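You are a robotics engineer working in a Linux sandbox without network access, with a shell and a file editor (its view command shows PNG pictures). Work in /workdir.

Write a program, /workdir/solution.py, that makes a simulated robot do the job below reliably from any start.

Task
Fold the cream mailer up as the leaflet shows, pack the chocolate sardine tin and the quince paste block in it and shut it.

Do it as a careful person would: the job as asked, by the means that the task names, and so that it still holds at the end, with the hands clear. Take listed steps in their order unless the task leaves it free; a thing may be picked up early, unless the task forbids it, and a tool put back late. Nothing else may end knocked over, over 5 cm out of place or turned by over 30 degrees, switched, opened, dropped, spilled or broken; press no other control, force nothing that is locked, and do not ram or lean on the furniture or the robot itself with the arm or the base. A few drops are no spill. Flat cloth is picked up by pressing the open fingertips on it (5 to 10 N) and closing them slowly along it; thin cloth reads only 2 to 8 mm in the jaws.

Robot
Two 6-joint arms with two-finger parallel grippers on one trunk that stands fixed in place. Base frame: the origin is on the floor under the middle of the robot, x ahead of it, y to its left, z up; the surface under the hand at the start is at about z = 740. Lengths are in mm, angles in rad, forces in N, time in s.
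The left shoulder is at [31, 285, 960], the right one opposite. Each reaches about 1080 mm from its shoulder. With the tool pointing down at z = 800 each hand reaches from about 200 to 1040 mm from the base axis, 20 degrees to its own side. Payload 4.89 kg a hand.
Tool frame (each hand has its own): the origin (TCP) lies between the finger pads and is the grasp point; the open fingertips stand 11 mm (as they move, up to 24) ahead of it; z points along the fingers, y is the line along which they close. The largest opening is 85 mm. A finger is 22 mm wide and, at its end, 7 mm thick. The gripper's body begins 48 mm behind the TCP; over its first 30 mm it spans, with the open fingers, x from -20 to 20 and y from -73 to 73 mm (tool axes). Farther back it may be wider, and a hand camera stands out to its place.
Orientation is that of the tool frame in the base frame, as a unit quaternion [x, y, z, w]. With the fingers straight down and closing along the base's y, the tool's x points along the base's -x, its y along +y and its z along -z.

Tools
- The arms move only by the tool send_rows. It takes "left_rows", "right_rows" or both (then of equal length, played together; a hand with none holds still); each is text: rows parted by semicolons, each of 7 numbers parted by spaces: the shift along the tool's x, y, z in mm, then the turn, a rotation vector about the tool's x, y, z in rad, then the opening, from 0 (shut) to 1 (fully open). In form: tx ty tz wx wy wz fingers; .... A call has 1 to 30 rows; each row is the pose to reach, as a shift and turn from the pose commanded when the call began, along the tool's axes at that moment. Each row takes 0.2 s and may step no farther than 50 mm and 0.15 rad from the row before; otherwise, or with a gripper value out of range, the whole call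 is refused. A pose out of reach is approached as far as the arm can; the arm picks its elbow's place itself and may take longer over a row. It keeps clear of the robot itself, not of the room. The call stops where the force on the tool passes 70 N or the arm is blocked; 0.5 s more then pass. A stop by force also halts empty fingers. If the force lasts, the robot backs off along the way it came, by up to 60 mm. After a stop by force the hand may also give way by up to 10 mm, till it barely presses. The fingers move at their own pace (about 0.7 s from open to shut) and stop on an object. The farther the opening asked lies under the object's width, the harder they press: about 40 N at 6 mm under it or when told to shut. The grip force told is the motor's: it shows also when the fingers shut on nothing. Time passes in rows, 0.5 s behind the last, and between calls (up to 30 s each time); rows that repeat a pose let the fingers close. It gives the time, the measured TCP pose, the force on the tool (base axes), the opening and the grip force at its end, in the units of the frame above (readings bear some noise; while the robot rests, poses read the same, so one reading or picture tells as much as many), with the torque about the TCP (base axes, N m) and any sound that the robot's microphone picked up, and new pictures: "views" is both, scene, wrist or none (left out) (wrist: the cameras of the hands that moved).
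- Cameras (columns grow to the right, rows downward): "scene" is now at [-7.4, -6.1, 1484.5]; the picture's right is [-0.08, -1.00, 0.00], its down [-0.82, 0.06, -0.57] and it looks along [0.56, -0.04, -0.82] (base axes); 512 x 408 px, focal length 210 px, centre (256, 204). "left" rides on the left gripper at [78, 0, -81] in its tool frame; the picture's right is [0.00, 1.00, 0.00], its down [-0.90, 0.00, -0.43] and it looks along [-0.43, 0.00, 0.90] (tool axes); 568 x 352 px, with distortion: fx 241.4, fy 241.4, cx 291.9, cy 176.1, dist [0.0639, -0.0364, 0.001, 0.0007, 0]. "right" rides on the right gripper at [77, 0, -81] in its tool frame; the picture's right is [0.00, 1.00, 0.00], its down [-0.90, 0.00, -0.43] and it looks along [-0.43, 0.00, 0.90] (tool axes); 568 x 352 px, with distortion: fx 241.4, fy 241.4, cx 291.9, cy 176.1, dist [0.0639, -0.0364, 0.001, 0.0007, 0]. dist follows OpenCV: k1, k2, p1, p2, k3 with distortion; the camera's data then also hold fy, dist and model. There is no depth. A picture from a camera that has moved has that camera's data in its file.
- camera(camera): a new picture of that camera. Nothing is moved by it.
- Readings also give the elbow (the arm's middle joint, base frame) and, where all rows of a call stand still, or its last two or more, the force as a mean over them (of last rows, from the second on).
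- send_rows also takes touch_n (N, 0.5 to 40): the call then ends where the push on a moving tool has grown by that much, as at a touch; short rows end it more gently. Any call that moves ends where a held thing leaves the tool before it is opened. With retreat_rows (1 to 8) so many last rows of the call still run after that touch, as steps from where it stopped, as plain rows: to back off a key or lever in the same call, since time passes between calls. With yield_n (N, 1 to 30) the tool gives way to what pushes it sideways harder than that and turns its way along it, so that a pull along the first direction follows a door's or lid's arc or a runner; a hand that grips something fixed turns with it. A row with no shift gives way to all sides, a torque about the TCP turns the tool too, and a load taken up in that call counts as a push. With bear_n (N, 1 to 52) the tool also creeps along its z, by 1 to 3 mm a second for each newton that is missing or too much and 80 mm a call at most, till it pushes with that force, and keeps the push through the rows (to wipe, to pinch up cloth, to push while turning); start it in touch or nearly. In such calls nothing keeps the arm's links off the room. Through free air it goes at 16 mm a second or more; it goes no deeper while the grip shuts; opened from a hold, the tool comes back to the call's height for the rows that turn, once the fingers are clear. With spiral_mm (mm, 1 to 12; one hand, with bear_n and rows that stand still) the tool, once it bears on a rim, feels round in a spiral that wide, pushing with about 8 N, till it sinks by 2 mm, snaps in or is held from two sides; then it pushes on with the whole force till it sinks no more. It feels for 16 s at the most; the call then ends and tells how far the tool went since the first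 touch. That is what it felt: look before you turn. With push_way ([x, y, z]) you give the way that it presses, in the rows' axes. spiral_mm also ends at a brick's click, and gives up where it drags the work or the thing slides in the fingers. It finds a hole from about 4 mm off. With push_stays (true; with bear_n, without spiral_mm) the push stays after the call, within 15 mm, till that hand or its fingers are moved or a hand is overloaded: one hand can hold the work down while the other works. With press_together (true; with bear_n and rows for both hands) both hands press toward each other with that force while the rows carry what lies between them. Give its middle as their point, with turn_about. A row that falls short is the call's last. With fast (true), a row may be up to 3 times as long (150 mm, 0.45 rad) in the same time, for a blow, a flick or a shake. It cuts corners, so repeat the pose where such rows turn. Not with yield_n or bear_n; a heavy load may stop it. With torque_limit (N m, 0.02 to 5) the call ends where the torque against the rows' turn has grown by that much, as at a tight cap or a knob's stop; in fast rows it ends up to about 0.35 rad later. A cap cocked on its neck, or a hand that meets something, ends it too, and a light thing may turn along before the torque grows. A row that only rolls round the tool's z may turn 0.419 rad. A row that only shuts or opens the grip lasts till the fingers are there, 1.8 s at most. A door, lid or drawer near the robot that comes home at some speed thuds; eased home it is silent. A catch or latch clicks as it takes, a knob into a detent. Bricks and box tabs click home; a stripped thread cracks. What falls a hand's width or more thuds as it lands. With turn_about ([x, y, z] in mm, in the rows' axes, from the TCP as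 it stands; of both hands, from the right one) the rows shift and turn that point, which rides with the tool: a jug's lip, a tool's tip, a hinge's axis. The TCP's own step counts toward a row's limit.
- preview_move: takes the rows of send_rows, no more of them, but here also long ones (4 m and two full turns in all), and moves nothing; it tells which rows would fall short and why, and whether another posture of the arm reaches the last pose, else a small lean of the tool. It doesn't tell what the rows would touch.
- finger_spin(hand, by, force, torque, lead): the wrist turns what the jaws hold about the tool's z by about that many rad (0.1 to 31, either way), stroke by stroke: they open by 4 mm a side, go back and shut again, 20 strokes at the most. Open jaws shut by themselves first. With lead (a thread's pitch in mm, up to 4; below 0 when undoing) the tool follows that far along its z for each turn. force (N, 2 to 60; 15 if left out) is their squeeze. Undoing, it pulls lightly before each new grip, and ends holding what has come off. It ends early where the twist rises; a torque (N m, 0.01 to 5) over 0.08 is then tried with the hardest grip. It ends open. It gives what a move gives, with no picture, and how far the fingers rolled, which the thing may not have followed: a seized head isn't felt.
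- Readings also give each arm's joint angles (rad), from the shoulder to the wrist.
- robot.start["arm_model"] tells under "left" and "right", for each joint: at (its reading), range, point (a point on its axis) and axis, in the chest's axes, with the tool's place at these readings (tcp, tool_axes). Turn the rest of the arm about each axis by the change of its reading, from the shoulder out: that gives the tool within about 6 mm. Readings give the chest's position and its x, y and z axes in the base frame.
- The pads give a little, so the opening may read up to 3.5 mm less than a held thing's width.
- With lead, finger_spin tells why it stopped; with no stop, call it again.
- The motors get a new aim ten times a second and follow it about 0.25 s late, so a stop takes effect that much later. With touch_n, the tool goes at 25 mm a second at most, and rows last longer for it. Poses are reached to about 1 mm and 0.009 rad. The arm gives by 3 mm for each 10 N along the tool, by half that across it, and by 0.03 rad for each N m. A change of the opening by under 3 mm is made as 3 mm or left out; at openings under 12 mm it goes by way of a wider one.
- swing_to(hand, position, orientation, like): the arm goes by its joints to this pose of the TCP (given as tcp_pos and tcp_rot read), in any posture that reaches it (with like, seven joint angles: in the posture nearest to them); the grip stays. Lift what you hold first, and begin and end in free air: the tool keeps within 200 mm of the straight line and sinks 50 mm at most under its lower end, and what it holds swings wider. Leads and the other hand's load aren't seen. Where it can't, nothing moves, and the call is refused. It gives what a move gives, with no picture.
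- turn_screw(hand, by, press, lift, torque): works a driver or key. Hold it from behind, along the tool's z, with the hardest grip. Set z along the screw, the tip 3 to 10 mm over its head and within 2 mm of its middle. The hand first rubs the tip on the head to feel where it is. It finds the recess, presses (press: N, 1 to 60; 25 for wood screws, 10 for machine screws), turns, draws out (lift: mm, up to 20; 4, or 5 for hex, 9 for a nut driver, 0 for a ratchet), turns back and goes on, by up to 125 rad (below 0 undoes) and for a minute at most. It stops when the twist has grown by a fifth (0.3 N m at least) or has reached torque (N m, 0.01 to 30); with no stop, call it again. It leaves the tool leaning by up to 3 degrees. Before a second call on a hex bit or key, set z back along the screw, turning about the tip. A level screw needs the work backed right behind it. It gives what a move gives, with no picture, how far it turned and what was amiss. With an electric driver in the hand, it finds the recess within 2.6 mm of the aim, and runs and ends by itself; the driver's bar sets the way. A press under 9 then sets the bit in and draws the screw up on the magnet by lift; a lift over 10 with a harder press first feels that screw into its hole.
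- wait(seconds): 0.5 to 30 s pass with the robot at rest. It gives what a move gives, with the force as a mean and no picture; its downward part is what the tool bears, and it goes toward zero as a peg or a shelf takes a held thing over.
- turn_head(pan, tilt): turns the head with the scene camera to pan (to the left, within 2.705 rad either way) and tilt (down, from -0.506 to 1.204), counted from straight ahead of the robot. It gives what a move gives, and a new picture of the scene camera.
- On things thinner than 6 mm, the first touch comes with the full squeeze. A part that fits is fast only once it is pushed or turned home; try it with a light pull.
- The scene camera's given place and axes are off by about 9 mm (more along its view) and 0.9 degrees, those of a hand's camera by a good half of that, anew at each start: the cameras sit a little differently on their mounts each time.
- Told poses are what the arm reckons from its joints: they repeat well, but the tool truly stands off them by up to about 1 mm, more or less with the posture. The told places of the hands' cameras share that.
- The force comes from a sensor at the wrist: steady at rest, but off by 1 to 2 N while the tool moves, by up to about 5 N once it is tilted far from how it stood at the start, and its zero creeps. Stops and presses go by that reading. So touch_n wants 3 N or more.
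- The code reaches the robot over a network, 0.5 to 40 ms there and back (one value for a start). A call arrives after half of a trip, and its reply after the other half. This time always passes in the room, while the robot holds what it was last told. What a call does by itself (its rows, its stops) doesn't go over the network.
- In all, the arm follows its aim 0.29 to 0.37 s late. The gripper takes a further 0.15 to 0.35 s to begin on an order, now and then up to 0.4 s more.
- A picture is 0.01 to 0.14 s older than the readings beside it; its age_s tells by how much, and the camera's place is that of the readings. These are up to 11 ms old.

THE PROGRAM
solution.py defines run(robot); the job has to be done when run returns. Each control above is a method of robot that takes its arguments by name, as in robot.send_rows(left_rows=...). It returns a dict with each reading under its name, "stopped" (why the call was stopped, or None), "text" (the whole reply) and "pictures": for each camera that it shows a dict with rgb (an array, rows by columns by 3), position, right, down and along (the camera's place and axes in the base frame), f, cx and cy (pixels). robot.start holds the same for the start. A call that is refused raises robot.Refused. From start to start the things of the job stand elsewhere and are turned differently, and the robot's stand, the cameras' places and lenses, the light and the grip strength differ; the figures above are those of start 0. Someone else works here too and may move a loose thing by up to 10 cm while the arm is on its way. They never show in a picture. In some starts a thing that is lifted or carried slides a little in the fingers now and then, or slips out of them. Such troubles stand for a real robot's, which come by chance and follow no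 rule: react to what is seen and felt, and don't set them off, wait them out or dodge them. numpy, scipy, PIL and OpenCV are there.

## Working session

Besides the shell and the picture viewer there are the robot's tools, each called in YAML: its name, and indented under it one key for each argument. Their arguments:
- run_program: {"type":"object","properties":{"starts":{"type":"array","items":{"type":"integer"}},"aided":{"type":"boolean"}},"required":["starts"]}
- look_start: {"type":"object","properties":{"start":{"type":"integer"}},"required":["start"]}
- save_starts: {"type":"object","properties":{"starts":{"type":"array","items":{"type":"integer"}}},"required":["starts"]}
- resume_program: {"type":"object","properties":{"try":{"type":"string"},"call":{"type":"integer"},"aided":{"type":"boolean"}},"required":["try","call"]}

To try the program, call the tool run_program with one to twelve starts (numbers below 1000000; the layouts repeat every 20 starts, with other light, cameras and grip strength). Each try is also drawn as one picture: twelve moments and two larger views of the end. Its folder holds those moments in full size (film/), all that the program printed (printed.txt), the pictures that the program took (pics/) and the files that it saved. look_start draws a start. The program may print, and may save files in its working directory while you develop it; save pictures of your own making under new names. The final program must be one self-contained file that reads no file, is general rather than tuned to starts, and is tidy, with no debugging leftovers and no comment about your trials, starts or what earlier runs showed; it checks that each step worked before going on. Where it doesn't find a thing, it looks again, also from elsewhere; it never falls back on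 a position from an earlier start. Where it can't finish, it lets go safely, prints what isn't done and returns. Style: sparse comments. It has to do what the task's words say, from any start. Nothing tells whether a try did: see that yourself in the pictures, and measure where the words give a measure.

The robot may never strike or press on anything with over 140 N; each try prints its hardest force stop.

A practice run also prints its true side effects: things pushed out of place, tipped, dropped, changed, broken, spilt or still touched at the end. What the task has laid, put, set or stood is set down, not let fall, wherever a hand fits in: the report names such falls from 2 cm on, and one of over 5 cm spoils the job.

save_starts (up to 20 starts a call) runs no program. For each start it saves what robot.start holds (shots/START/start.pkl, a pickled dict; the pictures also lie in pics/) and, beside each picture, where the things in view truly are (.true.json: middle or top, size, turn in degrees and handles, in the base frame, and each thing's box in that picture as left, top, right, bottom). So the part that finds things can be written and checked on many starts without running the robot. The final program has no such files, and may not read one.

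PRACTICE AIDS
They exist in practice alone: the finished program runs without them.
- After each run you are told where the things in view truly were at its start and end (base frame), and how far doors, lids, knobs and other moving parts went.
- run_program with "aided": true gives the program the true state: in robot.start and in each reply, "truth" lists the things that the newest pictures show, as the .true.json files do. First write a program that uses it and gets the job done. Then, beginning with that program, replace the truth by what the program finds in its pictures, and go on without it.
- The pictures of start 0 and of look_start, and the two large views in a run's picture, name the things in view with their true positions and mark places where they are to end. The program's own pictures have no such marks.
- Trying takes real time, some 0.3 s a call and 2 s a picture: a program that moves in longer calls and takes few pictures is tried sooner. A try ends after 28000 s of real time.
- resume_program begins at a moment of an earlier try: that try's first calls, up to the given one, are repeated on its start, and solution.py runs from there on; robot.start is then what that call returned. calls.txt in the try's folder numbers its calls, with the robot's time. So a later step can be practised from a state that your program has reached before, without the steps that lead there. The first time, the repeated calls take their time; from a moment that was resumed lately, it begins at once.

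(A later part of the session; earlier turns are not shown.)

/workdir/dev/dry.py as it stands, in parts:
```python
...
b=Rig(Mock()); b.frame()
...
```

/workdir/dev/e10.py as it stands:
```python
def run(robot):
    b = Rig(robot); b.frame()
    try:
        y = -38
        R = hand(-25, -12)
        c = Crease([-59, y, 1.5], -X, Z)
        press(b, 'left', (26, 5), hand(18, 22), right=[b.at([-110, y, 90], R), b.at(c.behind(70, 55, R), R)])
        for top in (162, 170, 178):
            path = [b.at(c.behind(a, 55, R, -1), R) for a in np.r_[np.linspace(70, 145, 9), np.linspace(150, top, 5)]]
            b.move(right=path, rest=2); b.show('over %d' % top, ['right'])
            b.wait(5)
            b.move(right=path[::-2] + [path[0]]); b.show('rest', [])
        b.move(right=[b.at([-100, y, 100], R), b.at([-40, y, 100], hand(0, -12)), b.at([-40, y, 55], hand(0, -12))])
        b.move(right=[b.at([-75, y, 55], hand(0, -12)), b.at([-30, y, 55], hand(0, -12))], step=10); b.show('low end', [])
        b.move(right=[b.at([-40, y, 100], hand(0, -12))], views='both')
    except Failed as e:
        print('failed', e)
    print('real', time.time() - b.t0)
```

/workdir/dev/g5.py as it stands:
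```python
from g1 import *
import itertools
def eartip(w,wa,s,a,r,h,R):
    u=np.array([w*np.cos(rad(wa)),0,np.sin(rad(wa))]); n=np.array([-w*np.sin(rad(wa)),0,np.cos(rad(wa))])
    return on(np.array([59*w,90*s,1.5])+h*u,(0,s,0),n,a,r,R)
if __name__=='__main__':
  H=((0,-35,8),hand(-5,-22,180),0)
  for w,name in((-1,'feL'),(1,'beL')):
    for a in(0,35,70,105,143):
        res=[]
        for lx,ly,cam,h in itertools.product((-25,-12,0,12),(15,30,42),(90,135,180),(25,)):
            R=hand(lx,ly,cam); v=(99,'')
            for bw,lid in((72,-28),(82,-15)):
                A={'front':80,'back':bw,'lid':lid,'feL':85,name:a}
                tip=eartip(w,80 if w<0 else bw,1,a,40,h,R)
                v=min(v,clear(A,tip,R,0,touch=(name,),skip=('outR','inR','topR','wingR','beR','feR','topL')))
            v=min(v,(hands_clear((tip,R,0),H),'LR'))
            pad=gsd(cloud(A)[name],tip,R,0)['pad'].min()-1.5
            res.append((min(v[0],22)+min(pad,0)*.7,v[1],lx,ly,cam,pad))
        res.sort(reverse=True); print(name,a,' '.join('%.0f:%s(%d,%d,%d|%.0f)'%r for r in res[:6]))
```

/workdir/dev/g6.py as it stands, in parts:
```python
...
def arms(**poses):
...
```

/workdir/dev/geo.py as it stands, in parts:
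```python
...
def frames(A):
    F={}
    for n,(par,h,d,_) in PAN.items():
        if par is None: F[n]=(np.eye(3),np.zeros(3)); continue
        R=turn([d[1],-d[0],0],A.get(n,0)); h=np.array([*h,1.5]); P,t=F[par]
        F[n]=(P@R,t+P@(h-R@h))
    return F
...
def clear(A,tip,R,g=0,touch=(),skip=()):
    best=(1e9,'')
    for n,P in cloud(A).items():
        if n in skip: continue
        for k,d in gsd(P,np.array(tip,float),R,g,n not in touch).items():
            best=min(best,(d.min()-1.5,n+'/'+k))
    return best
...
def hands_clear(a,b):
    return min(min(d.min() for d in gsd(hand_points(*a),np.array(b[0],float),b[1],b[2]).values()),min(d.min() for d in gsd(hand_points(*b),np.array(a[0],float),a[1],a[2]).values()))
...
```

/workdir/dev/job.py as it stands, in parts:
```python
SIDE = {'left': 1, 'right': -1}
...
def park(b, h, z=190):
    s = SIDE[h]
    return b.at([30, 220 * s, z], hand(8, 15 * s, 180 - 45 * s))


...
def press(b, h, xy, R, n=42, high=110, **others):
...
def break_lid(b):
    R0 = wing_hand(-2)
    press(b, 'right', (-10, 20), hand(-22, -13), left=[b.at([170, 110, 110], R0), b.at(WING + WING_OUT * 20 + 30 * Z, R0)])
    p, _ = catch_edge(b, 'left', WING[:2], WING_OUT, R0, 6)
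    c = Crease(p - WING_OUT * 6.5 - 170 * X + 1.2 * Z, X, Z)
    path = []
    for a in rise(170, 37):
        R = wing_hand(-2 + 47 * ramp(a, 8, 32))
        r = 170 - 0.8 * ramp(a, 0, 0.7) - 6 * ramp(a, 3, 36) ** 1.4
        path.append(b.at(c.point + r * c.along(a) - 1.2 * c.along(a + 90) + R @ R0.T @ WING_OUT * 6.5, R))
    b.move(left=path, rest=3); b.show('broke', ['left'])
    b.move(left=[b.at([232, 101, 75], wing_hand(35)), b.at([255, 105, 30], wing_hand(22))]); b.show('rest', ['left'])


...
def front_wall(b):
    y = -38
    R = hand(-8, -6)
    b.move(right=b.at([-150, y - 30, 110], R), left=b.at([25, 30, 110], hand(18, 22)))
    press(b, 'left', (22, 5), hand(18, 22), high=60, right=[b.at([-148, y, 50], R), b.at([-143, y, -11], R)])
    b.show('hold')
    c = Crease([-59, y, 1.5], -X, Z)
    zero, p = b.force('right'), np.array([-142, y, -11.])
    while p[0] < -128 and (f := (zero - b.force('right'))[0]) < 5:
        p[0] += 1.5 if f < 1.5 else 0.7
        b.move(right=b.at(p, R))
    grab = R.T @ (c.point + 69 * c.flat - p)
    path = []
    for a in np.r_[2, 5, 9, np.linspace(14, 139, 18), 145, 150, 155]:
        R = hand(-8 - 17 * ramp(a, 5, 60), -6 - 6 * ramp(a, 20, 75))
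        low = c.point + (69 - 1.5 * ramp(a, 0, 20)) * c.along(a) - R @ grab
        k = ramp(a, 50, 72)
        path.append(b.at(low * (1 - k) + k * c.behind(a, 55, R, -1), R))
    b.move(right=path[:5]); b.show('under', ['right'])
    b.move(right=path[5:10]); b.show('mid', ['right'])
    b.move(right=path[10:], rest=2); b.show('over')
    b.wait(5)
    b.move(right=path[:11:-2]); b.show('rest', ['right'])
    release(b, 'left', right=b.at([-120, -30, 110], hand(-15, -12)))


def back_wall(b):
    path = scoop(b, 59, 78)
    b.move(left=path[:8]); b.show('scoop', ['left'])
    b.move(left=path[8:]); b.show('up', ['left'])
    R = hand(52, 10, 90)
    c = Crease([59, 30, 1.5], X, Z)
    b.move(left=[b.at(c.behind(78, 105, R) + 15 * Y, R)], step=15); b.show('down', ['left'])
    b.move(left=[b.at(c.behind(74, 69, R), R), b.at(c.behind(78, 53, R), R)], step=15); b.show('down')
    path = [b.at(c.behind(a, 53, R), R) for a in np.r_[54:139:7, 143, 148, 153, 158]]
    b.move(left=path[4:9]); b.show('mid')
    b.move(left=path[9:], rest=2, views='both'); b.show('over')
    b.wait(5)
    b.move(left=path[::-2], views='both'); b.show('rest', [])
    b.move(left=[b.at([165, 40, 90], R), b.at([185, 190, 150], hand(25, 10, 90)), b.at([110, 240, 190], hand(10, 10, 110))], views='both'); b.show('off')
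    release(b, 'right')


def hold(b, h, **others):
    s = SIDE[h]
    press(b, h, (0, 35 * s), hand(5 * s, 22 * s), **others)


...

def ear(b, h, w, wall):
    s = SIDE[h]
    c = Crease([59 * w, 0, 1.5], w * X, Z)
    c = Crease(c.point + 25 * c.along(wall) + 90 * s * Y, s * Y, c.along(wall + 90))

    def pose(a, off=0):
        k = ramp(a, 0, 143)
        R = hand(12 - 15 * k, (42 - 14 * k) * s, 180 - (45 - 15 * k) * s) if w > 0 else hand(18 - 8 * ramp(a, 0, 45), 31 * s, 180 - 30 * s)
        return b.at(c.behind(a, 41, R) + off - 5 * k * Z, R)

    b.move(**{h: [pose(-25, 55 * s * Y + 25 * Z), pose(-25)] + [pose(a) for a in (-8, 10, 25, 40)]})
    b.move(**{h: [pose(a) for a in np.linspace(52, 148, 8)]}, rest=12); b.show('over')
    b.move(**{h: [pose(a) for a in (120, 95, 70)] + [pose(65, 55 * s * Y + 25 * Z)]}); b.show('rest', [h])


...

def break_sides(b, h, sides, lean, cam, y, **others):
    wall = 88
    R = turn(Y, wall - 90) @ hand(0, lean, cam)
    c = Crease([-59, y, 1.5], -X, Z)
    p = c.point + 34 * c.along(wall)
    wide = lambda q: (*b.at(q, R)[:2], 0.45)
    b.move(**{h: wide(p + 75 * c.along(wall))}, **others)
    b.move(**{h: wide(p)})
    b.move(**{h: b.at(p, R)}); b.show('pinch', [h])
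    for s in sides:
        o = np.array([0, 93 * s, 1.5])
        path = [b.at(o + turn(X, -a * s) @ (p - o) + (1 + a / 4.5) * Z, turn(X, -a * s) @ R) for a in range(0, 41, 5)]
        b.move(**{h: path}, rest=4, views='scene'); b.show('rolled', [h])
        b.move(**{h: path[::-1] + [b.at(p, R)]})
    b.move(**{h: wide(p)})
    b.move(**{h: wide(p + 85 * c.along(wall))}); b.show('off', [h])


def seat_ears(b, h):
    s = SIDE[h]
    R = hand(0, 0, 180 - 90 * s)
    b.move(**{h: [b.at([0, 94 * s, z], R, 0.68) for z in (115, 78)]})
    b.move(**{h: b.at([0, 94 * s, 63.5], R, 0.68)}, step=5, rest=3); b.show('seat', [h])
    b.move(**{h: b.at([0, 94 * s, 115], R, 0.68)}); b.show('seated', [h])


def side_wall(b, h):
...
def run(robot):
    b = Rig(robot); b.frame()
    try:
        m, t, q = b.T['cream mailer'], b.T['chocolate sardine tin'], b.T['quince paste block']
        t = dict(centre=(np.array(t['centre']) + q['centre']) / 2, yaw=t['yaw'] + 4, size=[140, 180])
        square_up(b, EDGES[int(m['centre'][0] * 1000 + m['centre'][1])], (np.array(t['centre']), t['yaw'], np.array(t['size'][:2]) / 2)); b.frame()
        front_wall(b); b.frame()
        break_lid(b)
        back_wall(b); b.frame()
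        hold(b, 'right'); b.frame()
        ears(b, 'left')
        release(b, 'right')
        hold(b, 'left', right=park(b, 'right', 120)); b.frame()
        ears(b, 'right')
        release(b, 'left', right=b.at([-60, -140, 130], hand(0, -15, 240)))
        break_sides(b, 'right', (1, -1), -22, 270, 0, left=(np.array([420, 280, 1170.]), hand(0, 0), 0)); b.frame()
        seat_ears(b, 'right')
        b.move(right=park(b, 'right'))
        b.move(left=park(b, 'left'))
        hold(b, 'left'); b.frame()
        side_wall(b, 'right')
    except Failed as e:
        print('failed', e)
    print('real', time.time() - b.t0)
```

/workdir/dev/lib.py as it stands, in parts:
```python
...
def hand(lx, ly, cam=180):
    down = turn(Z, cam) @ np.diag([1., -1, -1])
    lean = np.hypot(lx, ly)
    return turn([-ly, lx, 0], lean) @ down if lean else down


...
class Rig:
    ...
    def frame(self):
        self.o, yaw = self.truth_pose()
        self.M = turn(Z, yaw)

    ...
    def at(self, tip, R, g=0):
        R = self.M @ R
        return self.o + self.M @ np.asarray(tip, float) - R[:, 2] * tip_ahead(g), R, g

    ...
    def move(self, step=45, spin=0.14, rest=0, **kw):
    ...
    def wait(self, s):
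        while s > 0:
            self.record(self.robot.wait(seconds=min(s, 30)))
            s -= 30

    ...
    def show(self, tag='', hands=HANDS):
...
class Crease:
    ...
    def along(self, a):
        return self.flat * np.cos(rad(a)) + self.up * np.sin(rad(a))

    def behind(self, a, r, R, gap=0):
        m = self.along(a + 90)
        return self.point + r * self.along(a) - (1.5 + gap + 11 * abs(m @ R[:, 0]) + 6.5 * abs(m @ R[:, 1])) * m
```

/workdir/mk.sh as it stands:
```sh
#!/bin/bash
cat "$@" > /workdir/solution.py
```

```bash
cd /workdir/dev; cat > g9.py <<'EOF'
from g6 import *
import sys
def earpath(w,s,wall,keys,step=12):
    K=np.array(keys,float); out=[]
    for a in np.r_[np.arange(K[0,0],K[-1,0],step),K[-1,0]]:
        lx,ly,cam,r,h=[np.interp(a,K[:,0],K[:,i]) for i in range(1,6)]
        R=hand(lx,ly*s,180-(180-cam)*s)
        out.append((a,eartip(w,wall,s,a,r,h,R),R))
    return out
def check(w,keys,s=1,hold=((0,-35,8),hand(-5,-22,180),0),cases=((-28,86,-25),(-46,80,-36)),arm=True):
    n='L' if s>0 else 'R'; name=('fe' if w<0 else 'be')+n; lines={}
    if s<0: hold=((0,35,8),hand(5,22,180),0)
    for a0,bw,lid in cases:
        A={'front':92,'back':bw,'lid':lid,'feL':a0,'feR':a0,'beL':a0,'beR':a0}
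        if w<0: A['be'+n]=92
        cur=a0
        for a,tip,R in earpath(w,s,90 if w<0 else 83,keys):
            def d(t):
                A[name]=t; return gsd(GR[name]@frames(A)[name][0].T+frames(A)[name][1],tip,R,0)
            cur=max(cur,a-15)
            while d(cur)['pad'].min()<1.2 and cur<a+50: cur+=1.5
            A[name]=cur
            v=clear(A,tip,R,0,touch=(name,),skip=[k for k in PAN if k[-1]=='LR'[s>0]])
            v=min(v,(hands_clear((tip,R,0),hold),'LR'))
            P=GR[name]@frames(A)[name][0].T+frames(A)[name][1]; z=P[d(cur)['pad'].argmin()][2]
            lines.setdefault(a,[]).append('%4.0f z%2.0f %3.0f %-11s'%(cur,z,*v))
    for a,tip,R in earpath(w,s,90 if w<0 else 83,keys):
        u=arms(**{'left' if s>0 else 'right':(tip,R,0),'right' if s>0 else 'left':hold}) if arm and (a-keys[0][0])%24==0 else (0,'')
        print('%4.0f'%a,'|'.join(lines[a]),'%.0f %s'%u if u[1] else '')
if __name__=='__main__': exec(sys.argv[1])
EOF
time python3 g9.py "check(-1,[(-75,10,20,160,42,48),(-20,10,22,160,42,46),(25,10,30,150,42,28),(90,10,31,150,41,24),(158,12,31,150,41,20)]); print(); check(1,[(-70,38,32,110,42,24),(-35,25,45,125,42,24),(15,8,45,140,42,24),(90,2,34,145,41,22),(158,-6,28,150,41,20)])"
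```

```text
 -75  -28 z67  12 feL/link   | -46 z64  12 feL/link    2 lupper-w2
 -63  -28 z63  12 feL/link   | -44 z61  13 feL/link    
 -51  -28 z60  13 feL/link   | -37 z60  14 feL/link    -0 lupper-w2
 -39  -28 z58  16 feL/link   | -30 z57  16 feL/link    
 -27  -20 z55  17 feL/link   | -20 z55  17 feL/link    3 lupper-w2
 -15  -12 z53  17 feL/link   | -12 z53  17 feL/link    
  -3   -1 z54  16 feL/link   |  -1 z54  16 feL/link    6 lupper-w2
   9   10 z51  15 feL/link   |  10 z51  15 feL/link    
  21   20 z33  13 feL/link   |  20 z33  13 feL/link    15 lupper-w2
  33   32 z33  13 feL/link   |  32 z33  13 feL/link    
  45   42 z32  14 feL/link   |  42 z32  14 feL/link    28 lupper-w2
  57   56 z32  16 feL/link   |  56 z32  16 feL/link    
  69   68 z32  17 feL/link   |  68 z32  17 feL/link    37 lq2
  81   78 z39  16 feL/link   |  78 z39  16 feL/link    
  93   94 z39  13 beL/pad    |  94 z39  14 feL/link    41 lq2
 105  106 z39   8 beL/link   | 106 z39  10 beL/link    
 117  119 z39   2 beL/link   | 119 z39   5 beL/link    43 lq2
 129  128 z26  -1 beL/link   | 128 z26   3 beL/link    
 141  140 z26  -1 beL/link   | 140 z26   3 feL/link    40 Pgrip-grip
 153  154 z26   2 feL/link   | 154 z26   2 feL/link    
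 158  158 z26   1 feL/link   | 158 z26   1 feL/link    

 -70  -28 z25  13 wingL/link | -46 z49  -8 wingL/link  49 lfore-w3
 -58  -28 z31   8 wingL/link | -46 z48  -8 wingL/link  
 -46  -28 z31   6 wingL/link | -38 z47  -8 wingL/link  48 lfore-w3
 -34  -28 z44   6 wingL/link | -28 z46   1 wingL/link  
 -22  -22 z38   6 wingL/link | -18 z45   8 wingL/link  47 lfore-w3
 -10  -12 z39  12 wingL/link |  -6 z38  13 beL/link    
   2    0 z39  15 beL/link   |   5 z40  15 beL/link    47 lfore-w3
  14   12 z33  14 outL/pad   |  17 z35  14 outL/pad    
  26   24 z27  15 outL/pad   |  29 z36  15 outL/pad    47 lfore-w3
  38   36 z27  17 outL/pad   |  41 z38  17 outL/pad    
  50   50 z42  18 outL/pad   |  53 z38  17 beL/link    47 lfore-w3
  62   64 z42  18 beL/link   |  64 z40  16 beL/link    
  74   74 z42  16 wingL/box  |  72 z40  15 beL/link    44 lq2
  86   86 z35  13 wingL/box  |  83 z32  14 beL/link    
  98   96 z35  13 beL/link   |  95 z32  13 beL/link    36 lq2
 110  107 z35  11 beL/link   | 107 z32  13 beL/link    
 122  120 z35   9 beL/link   | 119 z32  12 beL/link    27 lupper-w2
 134  134 z35   8 beL/link   | 132 z31  11 beL/link    
 146  148 z27   6 beL/link   | 144 z29  10 beL/link    28 lupper-w2
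 158  160 z26   3 beL/link   | 155 z28   7 beL/link    
real	0m2.664s
user	0m2.677s
sys	0m0.077s
```

```bash
cd /workdir/dev; cat > g10.py <<'EOF'
from g9 import *
from multiprocessing import Pool
H=((0,-35,8),hand(-5,-22,180),0)
def score(arg):
    w,a,lx,ly,cam,r,h=arg; name='feL' if w<0 else 'beL'; R=hand(lx,ly,cam); tip=eartip(w,90 if w<0 else 83,1,a,r,h,R); v=(99,''); lead=0
    for a0,bw,lid in((-28,87,-25),(-46,78,-37)):
        A={'front':92,'back':bw,'lid':lid,'feL':a0,'beL':92 if w<0 else a0}
        cur=max(a0,a-15)
        def d(t):
            A[name]=t; F=frames(A)[name]; return gsd(GR[name]@F[0].T+F[1],tip,R,0)['pad'].min()
        while d(cur)<1.2 and cur<a+50: cur+=2
        A[name]=cur
        if a<-60: v=min(v,(d(a0)-1.5+4,'start'))
        v=min(v,clear(A,tip,R,0,touch=(name,),skip=[k for k in PAN if k[-1]=='R']+['topL','inL','outL','base']))
    v=min(v,(hands_clear((tip,R,0),H)-12,'LR'))
    if v[0]<0: return (v[0]-20,v[1],0,'',arg[2:])
    u=arms(left=(tip,R,0),right=H)
    return (min(v[0],12)+min(u[0],20)*.6,'%s%.0f'%v[::-1],u[0],u[1],arg[2:])
if __name__=='__main__':
  with Pool(2) as p:
    for w,a,L in eval(sys.argv[1]):
        res=sorted(p.map(score,[(w,a,*q) for q in itertools.product(*L)]),reverse=True)
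        print(w,a,' '.join('%.0f:%s,%.0f%s%s'%r for r in res[:4]).replace(', ',','))
EOF
time python3 g10.py "[(-1,-78,((15,22,30),(0,10,20,30),(140,180),(42,),(50,))),(-1,-40,((15,22,30),(0,10,20,30),(140,180),(42,),(50,))),(-1,0,((10,18,25),(10,20,30),(140,180),(42,),(46,))),(-1,130,((0,8,15),(22,30,38),(150,165,180),(41,),(22,28))),(-1,158,((3,8,15),(22,30,38),(150,165,180),(41,),(22,28))),(1,-75,((30,38,46),(22,32,42),(110,135,160,180),(42,),(18,26))),(1,-45,((20,30,38),(32,42,50),(110,135,160,180),(42,),(18,26))),(1,158,((-12,-6,0),(22,30,38),(150,165,180),(41,),(22,28)))]"
```

```text
-1 -78 24:feL/link15,40lq2(15,0,140,42,50) 24:feL/link15,33lsho-cam(15,0,180,42,50) 24:feL/link13,34lq2(15,10,140,42,50) 23:feL/link11,27Pgrip-grip(22,0,180,42,50)
-1 -40 24:feL/link16,36lq2(15,10,140,42,50) 24:feL/link16,27lupper-w2(15,20,140,42,50) 24:feL/link15,39lq2(22,30,140,42,50) 24:feL/link14,40lq2(15,0,140,42,50)
-1 0 24:feL/link22,38lq2(18,30,140,42,46) 24:feL/link21,32lsho-cam(18,20,180,42,46) 24:feL/link20,49lfore-w3(25,30,140,42,46) 24:feL/link19,51lfore-w3(25,20,180,42,46)
-1 130 19:beL/link7,32Pgrip-grip(8,22,150,41,28) 18:beL/link6,37lq2(8,30,180,41,28) 18:beL/link6,32lupper-w2(8,38,165,41,28) 18:beL/link6,26Pgrip-grip(8,22,180,41,28)
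-1 158 19:feL/link7,36Pgrip-grip(15,38,180,41,28) 19:beL/link7,35Pgrip-grip(15,38,180,41,22) 18:feL/link6,23Pgrip-grip(15,30,180,41,28) 18:beL/link6,45Pgrip-grip(15,38,150,41,28)
1 -75 22:beL/link10,49lfore-w3(46,32,160,42,26) 22:wingL/cam10,50lfore-w3(46,22,180,42,26) 22:wingL/cam10,49lfore-w3(46,32,180,42,26) 22:wingL/cam10,50lfore-w3(46,22,160,42,26)
1 -45 23:beL/link11,47lfore-w3(38,50,180,42,26) 22:beL/link10,48lfore-w3(38,42,180,42,26) 21:beL/link9,47lfore-w3(38,50,110,42,18) 21:wingL/link9,47lfore-w3(30,50,110,42,26)
1 158 16:beL/link4,21lupper-w2(-6,38,165,41,28) 16:beL/link4,20lupper-w2(-6,38,150,41,28) 15:beL/link3,29lupper-w2(-6,30,180,41,28) 15:beL/link3,26Pgrip-grip(-6,30,165,41,22)
real	0m10.231s
user	0m18.686s
sys	0m0.060s
```

```bash
cd /workdir/dev; python3 g9.py "check(-1,[(-80,16,8,145,42,50),(-35,17,18,145,42,50),(0,17,28,150,42,46),(35,14,31,155,42,30),(100,9,32,165,41,27),(158,12,34,170,41,26)]); print(); check(1,[(-78,46,30,160,42,26),(-45,38,45,170,42,26),(-10,22,47,160,42,26),(25,9,44,150,42,26),(90,2,36,150,41,26),(158,-7,34,165,41,26)])"
```

```text
 -80  -28 z68  13 feL/link   | -46 z68  13 feL/link    37 lq2
 -68  -28 z67  13 feL/link   | -46 z67  13 feL/link    
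 -56  -28 z64  13 feL/link   | -38 z64  14 feL/link    37 lq2
 -44  -28 z61  15 feL/link   | -28 z61  15 feL/link    
 -32  -20 z59  17 feL/link   | -20 z59  17 feL/link    35 lq2
 -20  -12 z56  18 feL/link   | -12 z56  18 feL/link    
  -8   -4 z53  20 feL/link   |  -4 z53  20 feL/link    35 lq2
   4    6 z54  21 feL/link   |   6 z54  21 feL/link    
  16   17 z51  19 feL/link   |  17 z51  19 feL/link    37 lq2
  28   26 z33  17 feL/link   |  26 z33  17 feL/link    
  40   38 z33  16 feL/link   |  38 z33  16 feL/link    38 lq2
  52   48 z32  17 feL/link   |  48 z32  17 feL/link    
  64   60 z46  18 feL/link   |  60 z46  18 feL/link    41 lq2
  76   73 z32  19 feL/link   |  73 z32  19 feL/link    
  88   88 z32  15 beL/pad    |  88 z32  17 feL/link    41 lq2
 100  100 z32  11 beL/pad    | 100 z32  12 beL/pad     
 112  112 z32   7 beL/link   | 112 z32   8 beL/link    40 lq2
 124  124 z32   5 beL/link   | 124 z32   7 beL/link    
 136  138 z33   2 beL/link   | 138 z33   6 beL/link    42 Pgrip-grip
 148  148 z33   4 beL/link   | 148 z33   7 feL/link    
 158  156 z33   3 feL/link   | 156 z33   3 feL/link    

 -78  -28 z25  24 wingL/cam  | -46 z29  10 wingL/cam   49 lfore-w3
 -66  -28 z25  27 beL/link   | -46 z29   8 beL/link    
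 -54  -28 z24  21 beL/link   | -46 z35  10 beL/link    48 lfore-w3
 -42  -28 z24  16 beL/link   | -38 z33   9 wingL/link  
 -30  -28 z24  12 beL/link   | -28 z29  -2 wingL/link  47 lfore-w3
 -18  -19 z24  10 wingL/link | -16 z30  -1 wingL/link  
  -6   -8 z32   8 wingL/link |  -4 z32   3 wingL/link  47 lfore-w3
   6    2 z33   5 wingL/link |   6 z40  14 wingL/link  
  18   15 z33  16 wingL/link |  20 z42  18 outL/pad    47 lfore-w3
  30   28 z41  19 outL/pad   |  30 z29  19 outL/pad    
  42   42 z42  20 outL/pad   |  42 z43  19 beL/link    47 lfore-w3
  54   54 z42  20 wingL/box  |  56 z41  19 beL/link    
  66   66 z43  19 wingL/box  |  70 z46  19 beL/link    47 lfore-w3
  78   75 z43  17 wingL/box  |  78 z46  18 beL/link    
  90   86 z42  15 wingL/box  |  86 z38  15 beL/link    39 lq2
 102   99 z42  14 wingL/box  |  98 z39  15 beL/link    
 114  111 z42  13 beL/link   | 111 z39  15 beL/link    27 lupper-w2
 126  123 z34  11 beL/link   | 124 z38  15 beL/link    
 138  138 z34  10 beL/link   | 136 z37  13 beL/link    19 lupper-w2
 150  152 z34   7 beL/link   | 148 z36  11 beL/link    
 158  159 z33   5 beL/link   | 156 z35  10 beL/link    
```

```bash
cd /workdir/dev; python3 g10.py "[(1,-28,((24,32,40),(45,50,55),(130,160,185),(42,),(22,28))),(1,-8,((12,20,30),(45,50,55),(130,160,185),(42,),(22,28)))]"; python3 g9.py "check(1,[(-78,46,30,160,42,26),(-45,38,48,175,42,24),(-15,28,52,165,42,24),(25,9,48,150,42,24),(90,2,36,150,41,26),(158,-7,34,165,41,26)])" | head -9;  python3 g9.py "check(1,[(-78,46,30,160,42,26),(-45,38,48,175,42,24),(-15,28,52,165,42,24),(25,9,48,150,42,24),(90,2,36,150,41,26),(158,-7,34,165,41,26)],-1);check(-1,[(-80,16,8,145,42,50),(-35,17,18,145,42,50),(0,17,28,150,42,46),(35,14,31,155,42,30),(100,9,32,165,41,27),(158,12,34,170,41,26)],-1)" | awk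 'NR%2==1' | cut -c1-5,52-
```

```text
1 -28 24:wingL/link15,47lfore-w3(40,55,130,42,28) 24:wingL/link15,47lfore-w3(40,55,160,42,28) 24:wingL/link13,46lfore-w3(24,55,130,42,28) 24:beL/link17,47lfore-w3(40,50,185,42,28)
1 -8 24:wingL/link17,47lfore-w3(30,50,130,42,28) 24:wingL/link15,46lfore-w3(20,55,160,42,22) 24:wingL/link14,48lfore-w3(30,45,130,42,22) 24:wingL/link14,47lfore-w3(12,45,130,42,28)
 -78  -28 z25  24 wingL/cam  | -46 z29  10 wingL/cam   49 lfore-w3
 -66  -28 z25  26 beL/link   | -46 z29   7 beL/link    
 -54  -28 z24  20 beL/link   | -46 z24   9 beL/link    48 lfore-w3
 -42  -28 z24  16 beL/link   | -38 z30  10 beL/link    
 -30  -28 z24  12 beL/link   | -28 z26   6 wingL/link  47 lfore-w3
 -18  -20 z24  15 beL/link   | -18 z23  10 wingL/link  
  -6  -10 z25  16 beL/link   |  -4 z32   8 wingL/link  47 lfore-w3
   6    2 z33  12 wingL/link |   6 z33  16 outL/pad    
  18   14 z40  16 outL/pad   |  18 z28  16 outL/pad    46 lfore-w3
 -78 m   46 rfore-w3
 -54     45 rfore-w3
 -30 nk  44 rfore-w3
  -6 nk  44 rfore-w3
  18     45 rfore-w3
  42     46 rfore-w3
  66     47 rfore-w3
  90     47 lq2
 114     47 lq2
 138     44 Pgrip-grip
 158     
 -68     
 -44     
 -20     
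   4     
  28     
  52     
  76     
 100     
 124     
 148     
```

```bash
cd /workdir; python3 - <<'EOF'
s=open('dev/job.py').read()
s=s.replace("press(b, 'right', (-10, 20)","press(b, 'right', (-15, 20)")
s=s.replace("press(b, 'left', (22, 5)","press(b, 'left', (26, 5)")
s=s.replace("np.linspace(14, 139, 18), 145, 150, 155]","np.linspace(14, 139, 18), 145, 150, 155, 159, 162, 165]")
s=s.replace("np.r_[54:139:7, 143, 148, 153, 158]]","np.r_[54:139:7, 143, 148, 153, 158, 162, 166, 170]]")
s=s.replace("b.move(left=path[9:], rest=2, views='both')","b.move(left=path[9:], rest=2)").replace("b.move(left=path[::-2], views='both')","b.move(left=path[::-2])")
a=s.index("def ear(b"); e=s.index("def break_sides")
s=s[:a]+'''EAR_PATH = {-1: [(-80, 16, 8, 35, 50), (-35, 17, 18, 35, 50), (0, 17, 28, 30, 46), (35, 14, 31, 25, 30), (100, 9, 32, 15, 27), (160, 12, 34, 10, 26)],
            1: [(-78, 46, 30, 20, 26), (-45, 38, 48, 5, 24), (-15, 28, 52, 15, 24), (25, 9, 48, 30, 24), (90, 2, 36, 30, 26), (160, -7, 34, 15, 26)]}


def ear(b, h, w, wall):
    s, keys = SIDE[h], np.array(EAR_PATH[w], float)
    c = Crease([59 * w, 90 * s, 1.5], w * X, Z)

    def pose(a, off=0):
        lx, ly, cam, up = (np.interp(a, keys[:, 0], k) for k in keys.T[1:])
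        R = hand(lx, ly * s, 180 - cam * s)
        return b.at(Crease(c.point + up * c.along(wall), s * Y, c.along(wall + 90)).behind(a, 42, R) + off, R)

    first = keys[0, 0]
    way_in = [pose(first, np.array([55, 75 * s, 50])), pose(first, np.array([30, 15 * s, 10]))] if w > 0 else [pose(first, [0, 60 * s, 60]), pose(first, 45 * Z)]
    b.move(**{h: way_in + [pose(first)]}); b.show('in', [h])
    b.move(**{h: [pose(a) for a in np.linspace(first, 10, 8)[1:]]}); b.show('mid', [h])
    b.move(**{h: [pose(a) for a in np.linspace(22, 160, 12)]}, rest=3); b.show('over')
    b.wait(4)
    b.move(**{h: [pose(a) for a in (135, 110, 85)] + [pose(75), pose(70, 70 * s * Y + 25 * Z)]}); b.show('rest', [h])


def ears(b, h):
    ear(b, h, 1, 84)
    ear(b, h, -1, 90)


'''+s[e:]
s=s.replace("""        seat_ears(b, 'right')
        b.move(right=park(b, 'right'))
        b.move(left=park(b, 'left'))
        hold(b, 'left'); b.frame()
        side_wall(b, 'right')
""","""        b.move(right=park(b, 'right'))
        b.move(left=park(b, 'left'), views='both')
""")
open('dev/job.py','w').write(s)
EOF
./mk.sh dev/lib.py dev/job.py; python3 dev/dry.py "
front_wall(b); break_lid(b); back_wall(b); hold(b,'right'); ears(b,'left'); release(b,'right'); hold(b,'left',right=park(b,'right',120)); ears(b,'right'); release(b, 'left', right=b.at([-60, -140, 130], hand(0, -15, 240)))
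"
```

```text
136 s 5:hold 16:under 17:mid 18:over 20:rest 25:broke 26:rest 27:scoop 28:up 29:down 30:down 31:mid 32:over 34:rest 35:off 40:in 41:mid 42:over 44:rest 45:in 46:mid 47:over 49:rest 54:in 55:mid 56:over 58:rest 59:in 60:mid 61:over 63:rest
pair cam-grip calls 18: 367/231=33 361/219=33 342/135=33 351/104=33 381/80=33 446/290=33 453/276=33 455/184=33
```

run_program:
  starts: [12,4]
  aided: true

```text
start 12: the program ran to its end; ended at 201 s after 88 calls; force stops 0; side effects: none; picture: runs/035_start12/film.png
truly, at the start (base frame, mm): cream mailer middle [451.0, 231.0, 741.0], turned -126.0 degrees; chocolate sardine tin middle [509.0, -100.0, 758.0], turned -54.0 degrees; cream mailer inside top [455.0, 229.0, 743.0], turned -126.0 degrees; quince paste block middle [437.0, -161.0, 758.0], turned -47.0 degrees; cream mailer left inner wall middle [572.0, 395.0, 741.0], turned to 0.0 degrees (shut 90.0, open 0.0); cream mailer left wall top middle [550.0, 365.0, 741.0], turned to 0.0 degrees (shut 90.0, open 0.0); cream mailer left outer wall middle [528.0, 334.0, 741.0], turned to -0.0 degrees (shut 90.0, open 0.0); cream mailer left front ear middle [447.0, 380.0, 741.0], turned to -0.0 degrees (shut 90.0, open 0.0); order board middle [473.0, -131.0, 744.0], turned -50.0 degrees; cream mailer left back ear middle [595.0, 270.0, 741.0], turned to 0.0 degrees (shut 90.0, open 0.0); cream mailer front wall middle [377.0, 287.0, 741.0], turned to 0.0 degrees (shut 90.0, open 0.0); cream mailer right lid wing middle [537.0, 34.0, 741.0], turned to 0.0 degrees (shut 90.0, open 0.0); cream mailer back wall middle [527.0, 176.0, 741.0], turned to -0.0 degrees (shut 90.0, open 0.0); cream mailer left lid wing middle [665.0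, 208.0, 741.0], turned to 0.0 degrees (shut 90.0, open 0.0); cream mailer right back ear middle [456.0, 83.0, 741.0], turned to 0.0 degrees (shut 90.0, open 0.0); cream mailer tuck flap middle [671.0, 69.0, 741.0], turned to -0.0 degrees (shut 90.0, open 0.0)
truly, at the end (base frame, mm): cream mailer middle [362.0, 233.0, 741.0], turned -91.0 degrees; chocolate sardine tin middle [509.0, -100.0, 758.0], turned -54.0 degrees; cream mailer inside top [366.0, 233.0, 743.0], turned -91.0 degrees; quince paste block middle [437.0, -161.0, 758.0], turned -47.0 degrees; cream mailer left inner wall middle [366.0, 433.0, 768.0], turned to 1.2 degrees (shut 90.0, open 0.0); cream mailer right lid wing middle [490.0, 123.0, 839.0], turned to 1.1 degrees (shut 90.0, open 0.0); cream mailer left lid wing middle [495.0, 338.0, 839.0], turned to 1.2 degrees (shut 90.0, open 0.0); cream mailer right inner wall middle [358.0, 33.0, 766.0], turned to 1.2 degrees (shut 90.0, open 0.0); cream mailer left wall top middle [366.0, 397.0, 758.0], turned to 1.2 degrees (shut 90.0, open 0.0); cream mailer right wall top middle [359.0, 69.0, 757.0], turned to 1.2 degrees (shut 90.0, open 0.0); cream mailer right back ear middle [406.0, 141.0, 782.0], turned to 87.3 degrees (shut 90.0, open 0.0); cream mailer left back ear middle [410.0, 323.0, 782.0], turned to 88.4 degrees (shut 90.0, open 0.0); cream mailer left outer wall middle [365.0, 360.0, 749.0], turned to 13.1 degrees (shut 90.0, open 0.0); cream mailer right outer wall middle [359.0, 106.0, 749.0], turned to 11.9 degrees (shut 90.0, open 0.0); cream mailer left front ear middle [330.0, 324.0, 776.0], turned to 89.2 degrees (shut 90.0, open 0.0); cream mailer right front ear middle [326.0, 145.0, 776.0], turned to 92.4 degrees (shut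 90.0, open 0.0)
truly, parts that move: cream mailer left inner wall turns from 90 (shut) to 0 (open) degrees: 0 at the start, 0 to 2.9 on the way, 1.2 at the end; cream mailer left wall top turns from 90 (shut) to 0 (open) degrees: 0 at the start, 0 to 4 on the way, 1.2 at the end; cream mailer left outer wall turns from 90 (shut) to 0 (open) degrees: -0 at the start, -0 to 32.9 on the way, 13.1 at the end; cream mailer left front ear turns from 90 (shut) to 0 (open) degrees: -0 at the start, -68 to 161.4 on the way, 89.2 at the end; cream mailer left back ear turns from 90 (shut) to 0 (open) degrees: 0 at the start, -72.8 to 157.3 on the way, 88.4 at the end; cream mailer front wall turns from 90 (shut) to 0 (open) degrees: 0 at the start, 0 to 158 on the way, 87.8 at the end; cream mailer right lid wing turns from 90 (shut) to 0 (open) degrees: 0 at the start, 0 to 1.1 on the way, 1.1 at the end; cream mailer back wall turns from 90 (shut) to 0 (open) degrees: -0 at the start, -0 to 159.6 on the way, 69.4 at the end
0.0] t0 bw=86 fw=88 lbe=-40 lwing=1 l=-37 rbe=-40
#54 110s mid L[67.8 133.5 24.9] F[0.8 -0.4 -0.4] M[0.0 0.0 0.0] t0 bw=86 fw=88 lbe=8 lwing=1 l=-37 rbe=-40
#55 114s over L[36.2 55.0 29.7] F[0.5 0.7 -0.3] R[0.4 -34.9 3.6] F[-5.4 -4.8 36.1] M[0.0 0.0 0.0] t0 bw=82 fw=88 lbe=157 lfe=-37 lwing=1 l=-37 rbe=-40
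#57 120s rest L[25.3 181.7 55.8] F[0.6 -0.3 -0.2] M[0.6 0.0 0.0] t0 bw=82 fw=88 lbe=92 lfe=-37 lwing=1 l=-37 rbe=-40
#58 123s in L[-102.9 86.0 52.0] F[0.9 -0.7 0.1] M[0.6 0.0 0.0] t0 bw=82 fw=88 lbe=92 lfe=-37 l=-37 rbe=-40
#59 125s mid L[-64.8 134.4 42.5] F[0.1 -0.6 0.7] M[0.6 0.0 0.0] t0 bw=82 fw=94 lbe=92 lfe=8 l=-37 rbe=-40
#60 129s over L[-31.8 55.3 28.0] F[1.6 0.8 0.1] R[3.0 -35.9 3.7] F[1.2 -6.5 35.3] M[5.0 -1.4 -3.0] t0 bw=82 fw=79 lbe=92 lfe=161 l=-37 rbe=-40
#62 135s rest L[-23.9 186.2 55.5] F[0.4 -0.6 -0.4] M[5.0 -1.4 -3.0] t0 bw=82 fw=79 lbe=92 lfe=94 l=-37 rbe=-40
#67 145s in R[105.4 -86.5 23.7] F[1.4 0.0 -0.6] M[-0.0 -0.1 -0.0] t1 bw=71 fw=92 lbe=88 lfe=91 lwing=1 low=2 l=-36 rbe=-37
#68 148s mid R[67.8 -134.6 25.4] F[0.8 2.5 0.9] M[-0.2 -0.1 -0.4] t0 bw=70 fw=92 lbe=88 lfe=91 low=1 l=-34 rbe=15 rwing=1
#69 152s over L[5.5 36.8 9.5] F[2.1 -4.9 45.0] R[36.0 -55.0 30.3] F[-1.6 1.8 1.6] M[-0.0 0.5 -0.7] t1 bw=68 fw=92 lbe=88 lfe=90 low=1 l=-34 rbe=150 rwing=1
#71 159s rest R[25.1 -181.3 55.0] F[-0.7 2.9 0.5] M[-0.2 1.1 -0.4] t0 bw=67 fw=92 lbe=88 lfe=90 low=1 l=-34 rbe=88 rwing=1
#72 161s in R[-102.1 -85.4 51.4] F[0.7 -0.1 0.4] M[-0.2 1.3 -0.4] t0 bw=67 fw=92 lbe=87 lfe=90 lwing=1 low=1 l=-34 rbe=88
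#73 163s mid R[-65.5 -133.7 43.0] F[-0.3 1.1 0.9] M[-0.2 1.5 -0.5] t0 bw=67 fw=92 lbe=87 lfe=90 lwing=1 low=1 l=-34 rbe=88
#74 167s over L[5.9 37.9 8.6] F[1.6 -0.5 41.4] R[-31.7 -55.1 27.5] F[1.0 1.5 0.5] M[0.7 2.5 0.3] t0 bw=67 fw=92 lbe=88 lfe=89 lwing=1 l=-34 rbe=88
#76 174s rest R[-23.6 -186.1 54.0] F[-0.3 1.3 0.0] M[0.7 2.5 0.3] t0 bw=67 fw=92 lbe=88 lfe=89 lwing=1 l=-34 rbe=88
#80 181s pinch R[-59.6 0.0 35.2] F[-0.4 1.2 0.9] M[0.1 2.5 0.3] t0 bw=67 fw=88 lbe=88 lfe=89 l=-34 rbe=88 rwing=1
#81 185s rolled R[-60.4 43.1 97.1] F[0.1 -1.5 0.6] M[-0.3 23.1 0.0] t40 bw=67 fw=88 lbe=88 lfe=89 liw=3 low=33 lwt=4 l=-34 rbe=88 rfe=93
#83 191s rolled R[-60.5 -44.7 97.0] F[-1.5 3.0 2.7] M[-0.6 -20.3 0.3] t40 bw=69 fw=88 lbe=88 lfe=89 low=13 lwt=1 l=-35 rbe=87 riw=4 rwing=1 row=31 rwt=5
#86 197s off R[-63.0 -1.3 121.4] F[-0.1 1.0 0.2] M[-0.0 1.9 -0.0] t0 bw=69 fw=88 lbe=88 lfe=89 low=13 lwt=1 l=-35 rbe=87 riw=1 rwing=1 row=12 rwt=1
real 373.42383766174316

start 4: the program ran to its end; ended at 193 s after 84 calls; force stops 0; side effects: none; picture: runs/035_start4/film.png
truly, at the start (base frame, mm): cream mailer middle [367.0, 135.0, 741.0], turned -96.0 degrees; chocolate sardine tin middle [404.0, -269.0, 758.0], turned -128.0 degrees; cream mailer inside top [371.0, 135.0, 743.0], turned -96.0 degrees; quince paste block middle [326.0, -217.0, 758.0], turned -121.0 degrees; cream mailer left lid wing middle [562.0, 224.0, 741.0], turned to 0.0 degrees (shut 90.0, open 0.0); cream mailer left back ear middle [470.0, 242.0, 741.0], turned to 0.0 degrees (shut 90.0, open 0.0); cream mailer lid middle [551.0, 117.0, 741.0], turned to -0.0 degrees (shut 90.0, open 0.0); cream mailer back wall middle [460.0, 126.0, 741.0], turned to -0.0 degrees (shut 90.0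, open 0.0); cream mailer left outer wall middle [379.0, 262.0, 741.0], turned to -0.0 degrees (shut 90.0, open 0.0); cream mailer tuck flap middle [639.0, 109.0, 741.0], turned to -0.0 degrees (shut 90.0, open 0.0); cream mailer left wall top middle [383.0, 300.0, 741.0], turned to 0.0 degrees (shut 90.0, open 0.0); cream mailer left inner wall middle [386.0, 337.0, 741.0], turned to 0.0 degrees (shut 90.0, open 0.0); cream mailer right lid wing middle [541.0, 10.0, 741.0], turned to 0.0 degrees (shut 90.0, open 0.0); cream mailer right back ear middle [447.0, 10.0, 741.0], turned to 0.0 degrees (shut 90.0, open 0.0); leaflet middle [802.0, 117.0, 873.0], turned -90.0 degrees; cream mailer left front ear middle [286.0, 260.0, 741.0], turned to -0.0 degrees (shut 90.0, open 0.0)
truly, at the end (base frame, mm): cream mailer middle [341.0, 134.0, 741.0], turned -91.0 degrees; chocolate sardine tin middle [404.0, -269.0, 758.0], turned -128.0 degrees; cream mailer inside top [345.0, 134.0, 743.0], turned -91.0 degrees; quince paste block middle [326.0, -217.0, 758.0], turned -121.0 degrees; cream mailer left lid wing middle [469.0, 240.0, 842.0], turned to 1.2 degrees (shut 90.0, open 0.0); cream mailer right lid wing middle [466.0, 25.0, 842.0], turned to 1.1 degrees (shut 90.0, open 0.0); cream mailer left inner wall middle [343.0, 335.0, 766.0], turned to 1.2 degrees (shut 90.0, open 0.0); cream mailer right inner wall middle [338.0, -66.0, 766.0], turned to 1.2 degrees (shut 90.0, open 0.0); cream mailer left wall top middle [343.0, 298.0, 757.0], turned to 1.2 degrees (shut 90.0, open 0.0); cream mailer right wall top middle [339.0, -30.0, 757.0], turned to 1.2 degrees (shut 90.0, open 0.0); cream mailer right back ear middle [384.0, 42.0, 781.0], turned to 86.5 degrees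 (shut 90.0, open 0.0); cream mailer left back ear middle [386.0, 223.0, 781.0], turned to 90.9 degrees (shut 90.0, open 0.0); cream mailer left outer wall middle [342.0, 261.0, 749.0], turned to 12.2 degrees (shut 90.0, open 0.0); cream mailer right outer wall middle [339.0, 7.0, 749.0], turned to 12.1 degrees (shut 90.0, open 0.0); cream mailer right front ear middle [306.0, 46.0, 775.0], turned to 93.4 degrees (shut 90.0, open 0.0); cream mailer left front ear middle [308.0, 223.0, 775.0], turned to 92.8 degrees (shut 90.0, open 0.0)
truly, parts that move: cream mailer left lid wing turns from 90 (shut) to 0 (open) degrees: 0 at the start, 0 to 4.6 on the way, 1.2 at the end; cream mailer left back ear turns from 90 (shut) to 0 (open) degrees: 0 at the start, -72.5 to 157.4 on the way, 90.9 at the end; cream mailer lid turns from 90 (shut) to 0 (open) degrees: -0 at the start, -70.1 to 42.6 on the way, -35.2 at the end; cream mailer back wall turns from 90 (shut) to 0 (open) degrees: -0 at the start, -0 to 159.5 on the way, 71.7 at the end; cream mailer left outer wall turns from 90 (shut) to 0 (open) degrees: -0 at the start, -0 to 32.1 on the way, 12.2 at the end; cream mailer tuck flap turns from 90 (shut) to 0 (open) degrees: -0 at the start, -0 to -0 on the way, -0 at the end; cream mailer left wall top turns from 90 (shut) to 0 (open) degrees: 0 at the start, 0 to 4.1 on the way, 1.2 at the end; cream mailer left inner wall turns from 90 (shut) to 0 (open) degrees: 0 at the start, 0 to 3.3 on the way, 1.2 at the end
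102s mid L[68.4 134.1 24.5] F[2.9 -0.0 -0.8] M[0.0 0.2 0.1] t0 bw=86 fw=87 lbe=7 lfe=-38 lwing=1 l=-37 rbe=-40
#51 106s over L[36.3 55.0 30.2] F[0.3 1.0 -0.1] R[0.3 -34.8 3.5] F[-4.4 -4.6 39.4] M[0.0 0.2 0.1] t0 bw=82 fw=87 lbe=157 lfe=-38 lwing=1 l=-37 rbe=-40
#53 113s rest L[25.6 181.9 55.5] F[1.3 -0.2 -0.2] M[0.0 0.2 0.1] t0 bw=82 fw=87 lbe=92 lfe=-38 lwing=1 l=-37 rbe=-40
#54 115s in L[-102.4 85.8 51.7] F[0.6 -0.9 0.4] M[0.0 0.2 0.1] t0 bw=82 fw=87 lbe=92 lfe=-38 l=-37 rbe=-40
#55 117s mid L[-65.0 134.3 42.6] F[0.5 -0.2 0.2] M[0.0 0.2 0.1] t0 bw=82 fw=95 lbe=92 lfe=8 l=-37 rbe=-40
#56 121s over L[-31.4 55.6 27.2] F[2.3 0.6 -0.2] R[3.0 -35.7 3.7] F[1.7 -7.1 38.6] M[4.8 -1.3 -2.9] t0 bw=82 fw=81 lbe=92 lfe=162 l=-37 rbe=-40
#58 128s rest L[-23.2 186.5 55.0] F[1.5 -0.3 -0.4] M[4.8 -1.3 -2.9] t0 bw=82 fw=81 lbe=92 lfe=94 l=-37 rbe=-40
#63 137s in R[105.1 -85.9 23.6] F[1.6 0.3 -1.1] M[0.0 0.2 -0.1] t1 bw=71 fw=92 lbe=92 lfe=95 lwing=1 low=2 l=-36 rbe=-37
#64 140s mid R[67.3 -134.4 25.3] F[1.7 0.4 -0.5] M[0.0 0.2 -0.1] t0 bw=71 fw=92 lbe=91 lfe=94 lwing=1 low=1 l=-34 rbe=17 rwing=1
#65 144s over L[4.4 35.8 12.0] F[-2.1 -5.3 49.1] R[35.8 -54.7 30.7] F[-0.3 0.1 -0.4] M[0.0 0.4 -0.1] t0 bw=71 fw=92 lbe=91 lfe=94 lwing=1 low=1 l=-34 rbe=150 rwing=1
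#67 150s rest R[24.2 -181.6 55.8] F[0.7 0.9 -0.9] M[0.0 0.6 0.0] t0 bw=70 fw=92 lbe=91 lfe=94 lwing=1 low=1 l=-34 rbe=87 rwing=1
#68 153s in R[-103.1 -84.9 52.5] F[0.2 -0.5 0.0] M[0.0 0.6 0.0] t0 bw=70 fw=92 lbe=91 lfe=94 lwing=1 low=1 l=-34 rbe=87
#69 156s mid R[-64.9 -133.7 43.3] F[0.6 -0.4 -0.4] M[0.0 0.6 0.0] t0 bw=70 fw=92 lbe=91 lfe=93 lwing=1 low=1 l=-34 rbe=87
#70 159s over L[4.8 36.1 11.3] F[-1.1 -3.5 47.7] R[-31.7 -54.8 27.4] F[1.5 -0.5 -0.7] M[0.8 1.3 0.6] t0 bw=70 fw=92 lbe=91 lfe=93 lwing=1 low=1 l=-34 rbe=87
#72 166s rest R[-23.9 -185.7 54.3] F[1.0 0.2 -0.6] M[1.0 1.3 0.4] t0 bw=70 fw=92 lbe=91 lfe=93 lwing=1 low=1 l=-34 rbe=87
#76 174s pinch R[-59.9 -0.3 36.4] F[0.2 0.6 0.5] M[0.0 1.0 -0.1] t0 bw=70 fw=88 lbe=91 lfe=93 lwing=1 l=-34 rbe=87 rwing=1
#77 177s rolled R[-60.0 43.5 98.2] F[-0.6 -1.1 1.0] M[-0.2 22.2 -0.2] t39 bw=70 fw=88 lbe=91 lfe=93 liw=3 low=32 lwt=4 l=-34 rbe=87 rfe=94
#79 183s rolled R[-59.5 -43.8 97.8] F[0.5 1.5 0.6] M[0.3 -19.7 -0.2] t40 bw=71 fw=88 lbe=91 lfe=93 low=12 lwt=1 l=-35 rbe=87 riw=4 rwing=1 row=31 rwt=5
#82 189s off R[-62.9 -0.8 122.2] F[0.1 0.2 -0.5] M[0.8 1.7 -0.1] t0 bw=72 fw=88 lbe=91 lfe=93 lwing=1 low=12 lwt=1 l=-35 rbe=86 rwing=1 row=12 rwt=1
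real 329.64233779907227
```

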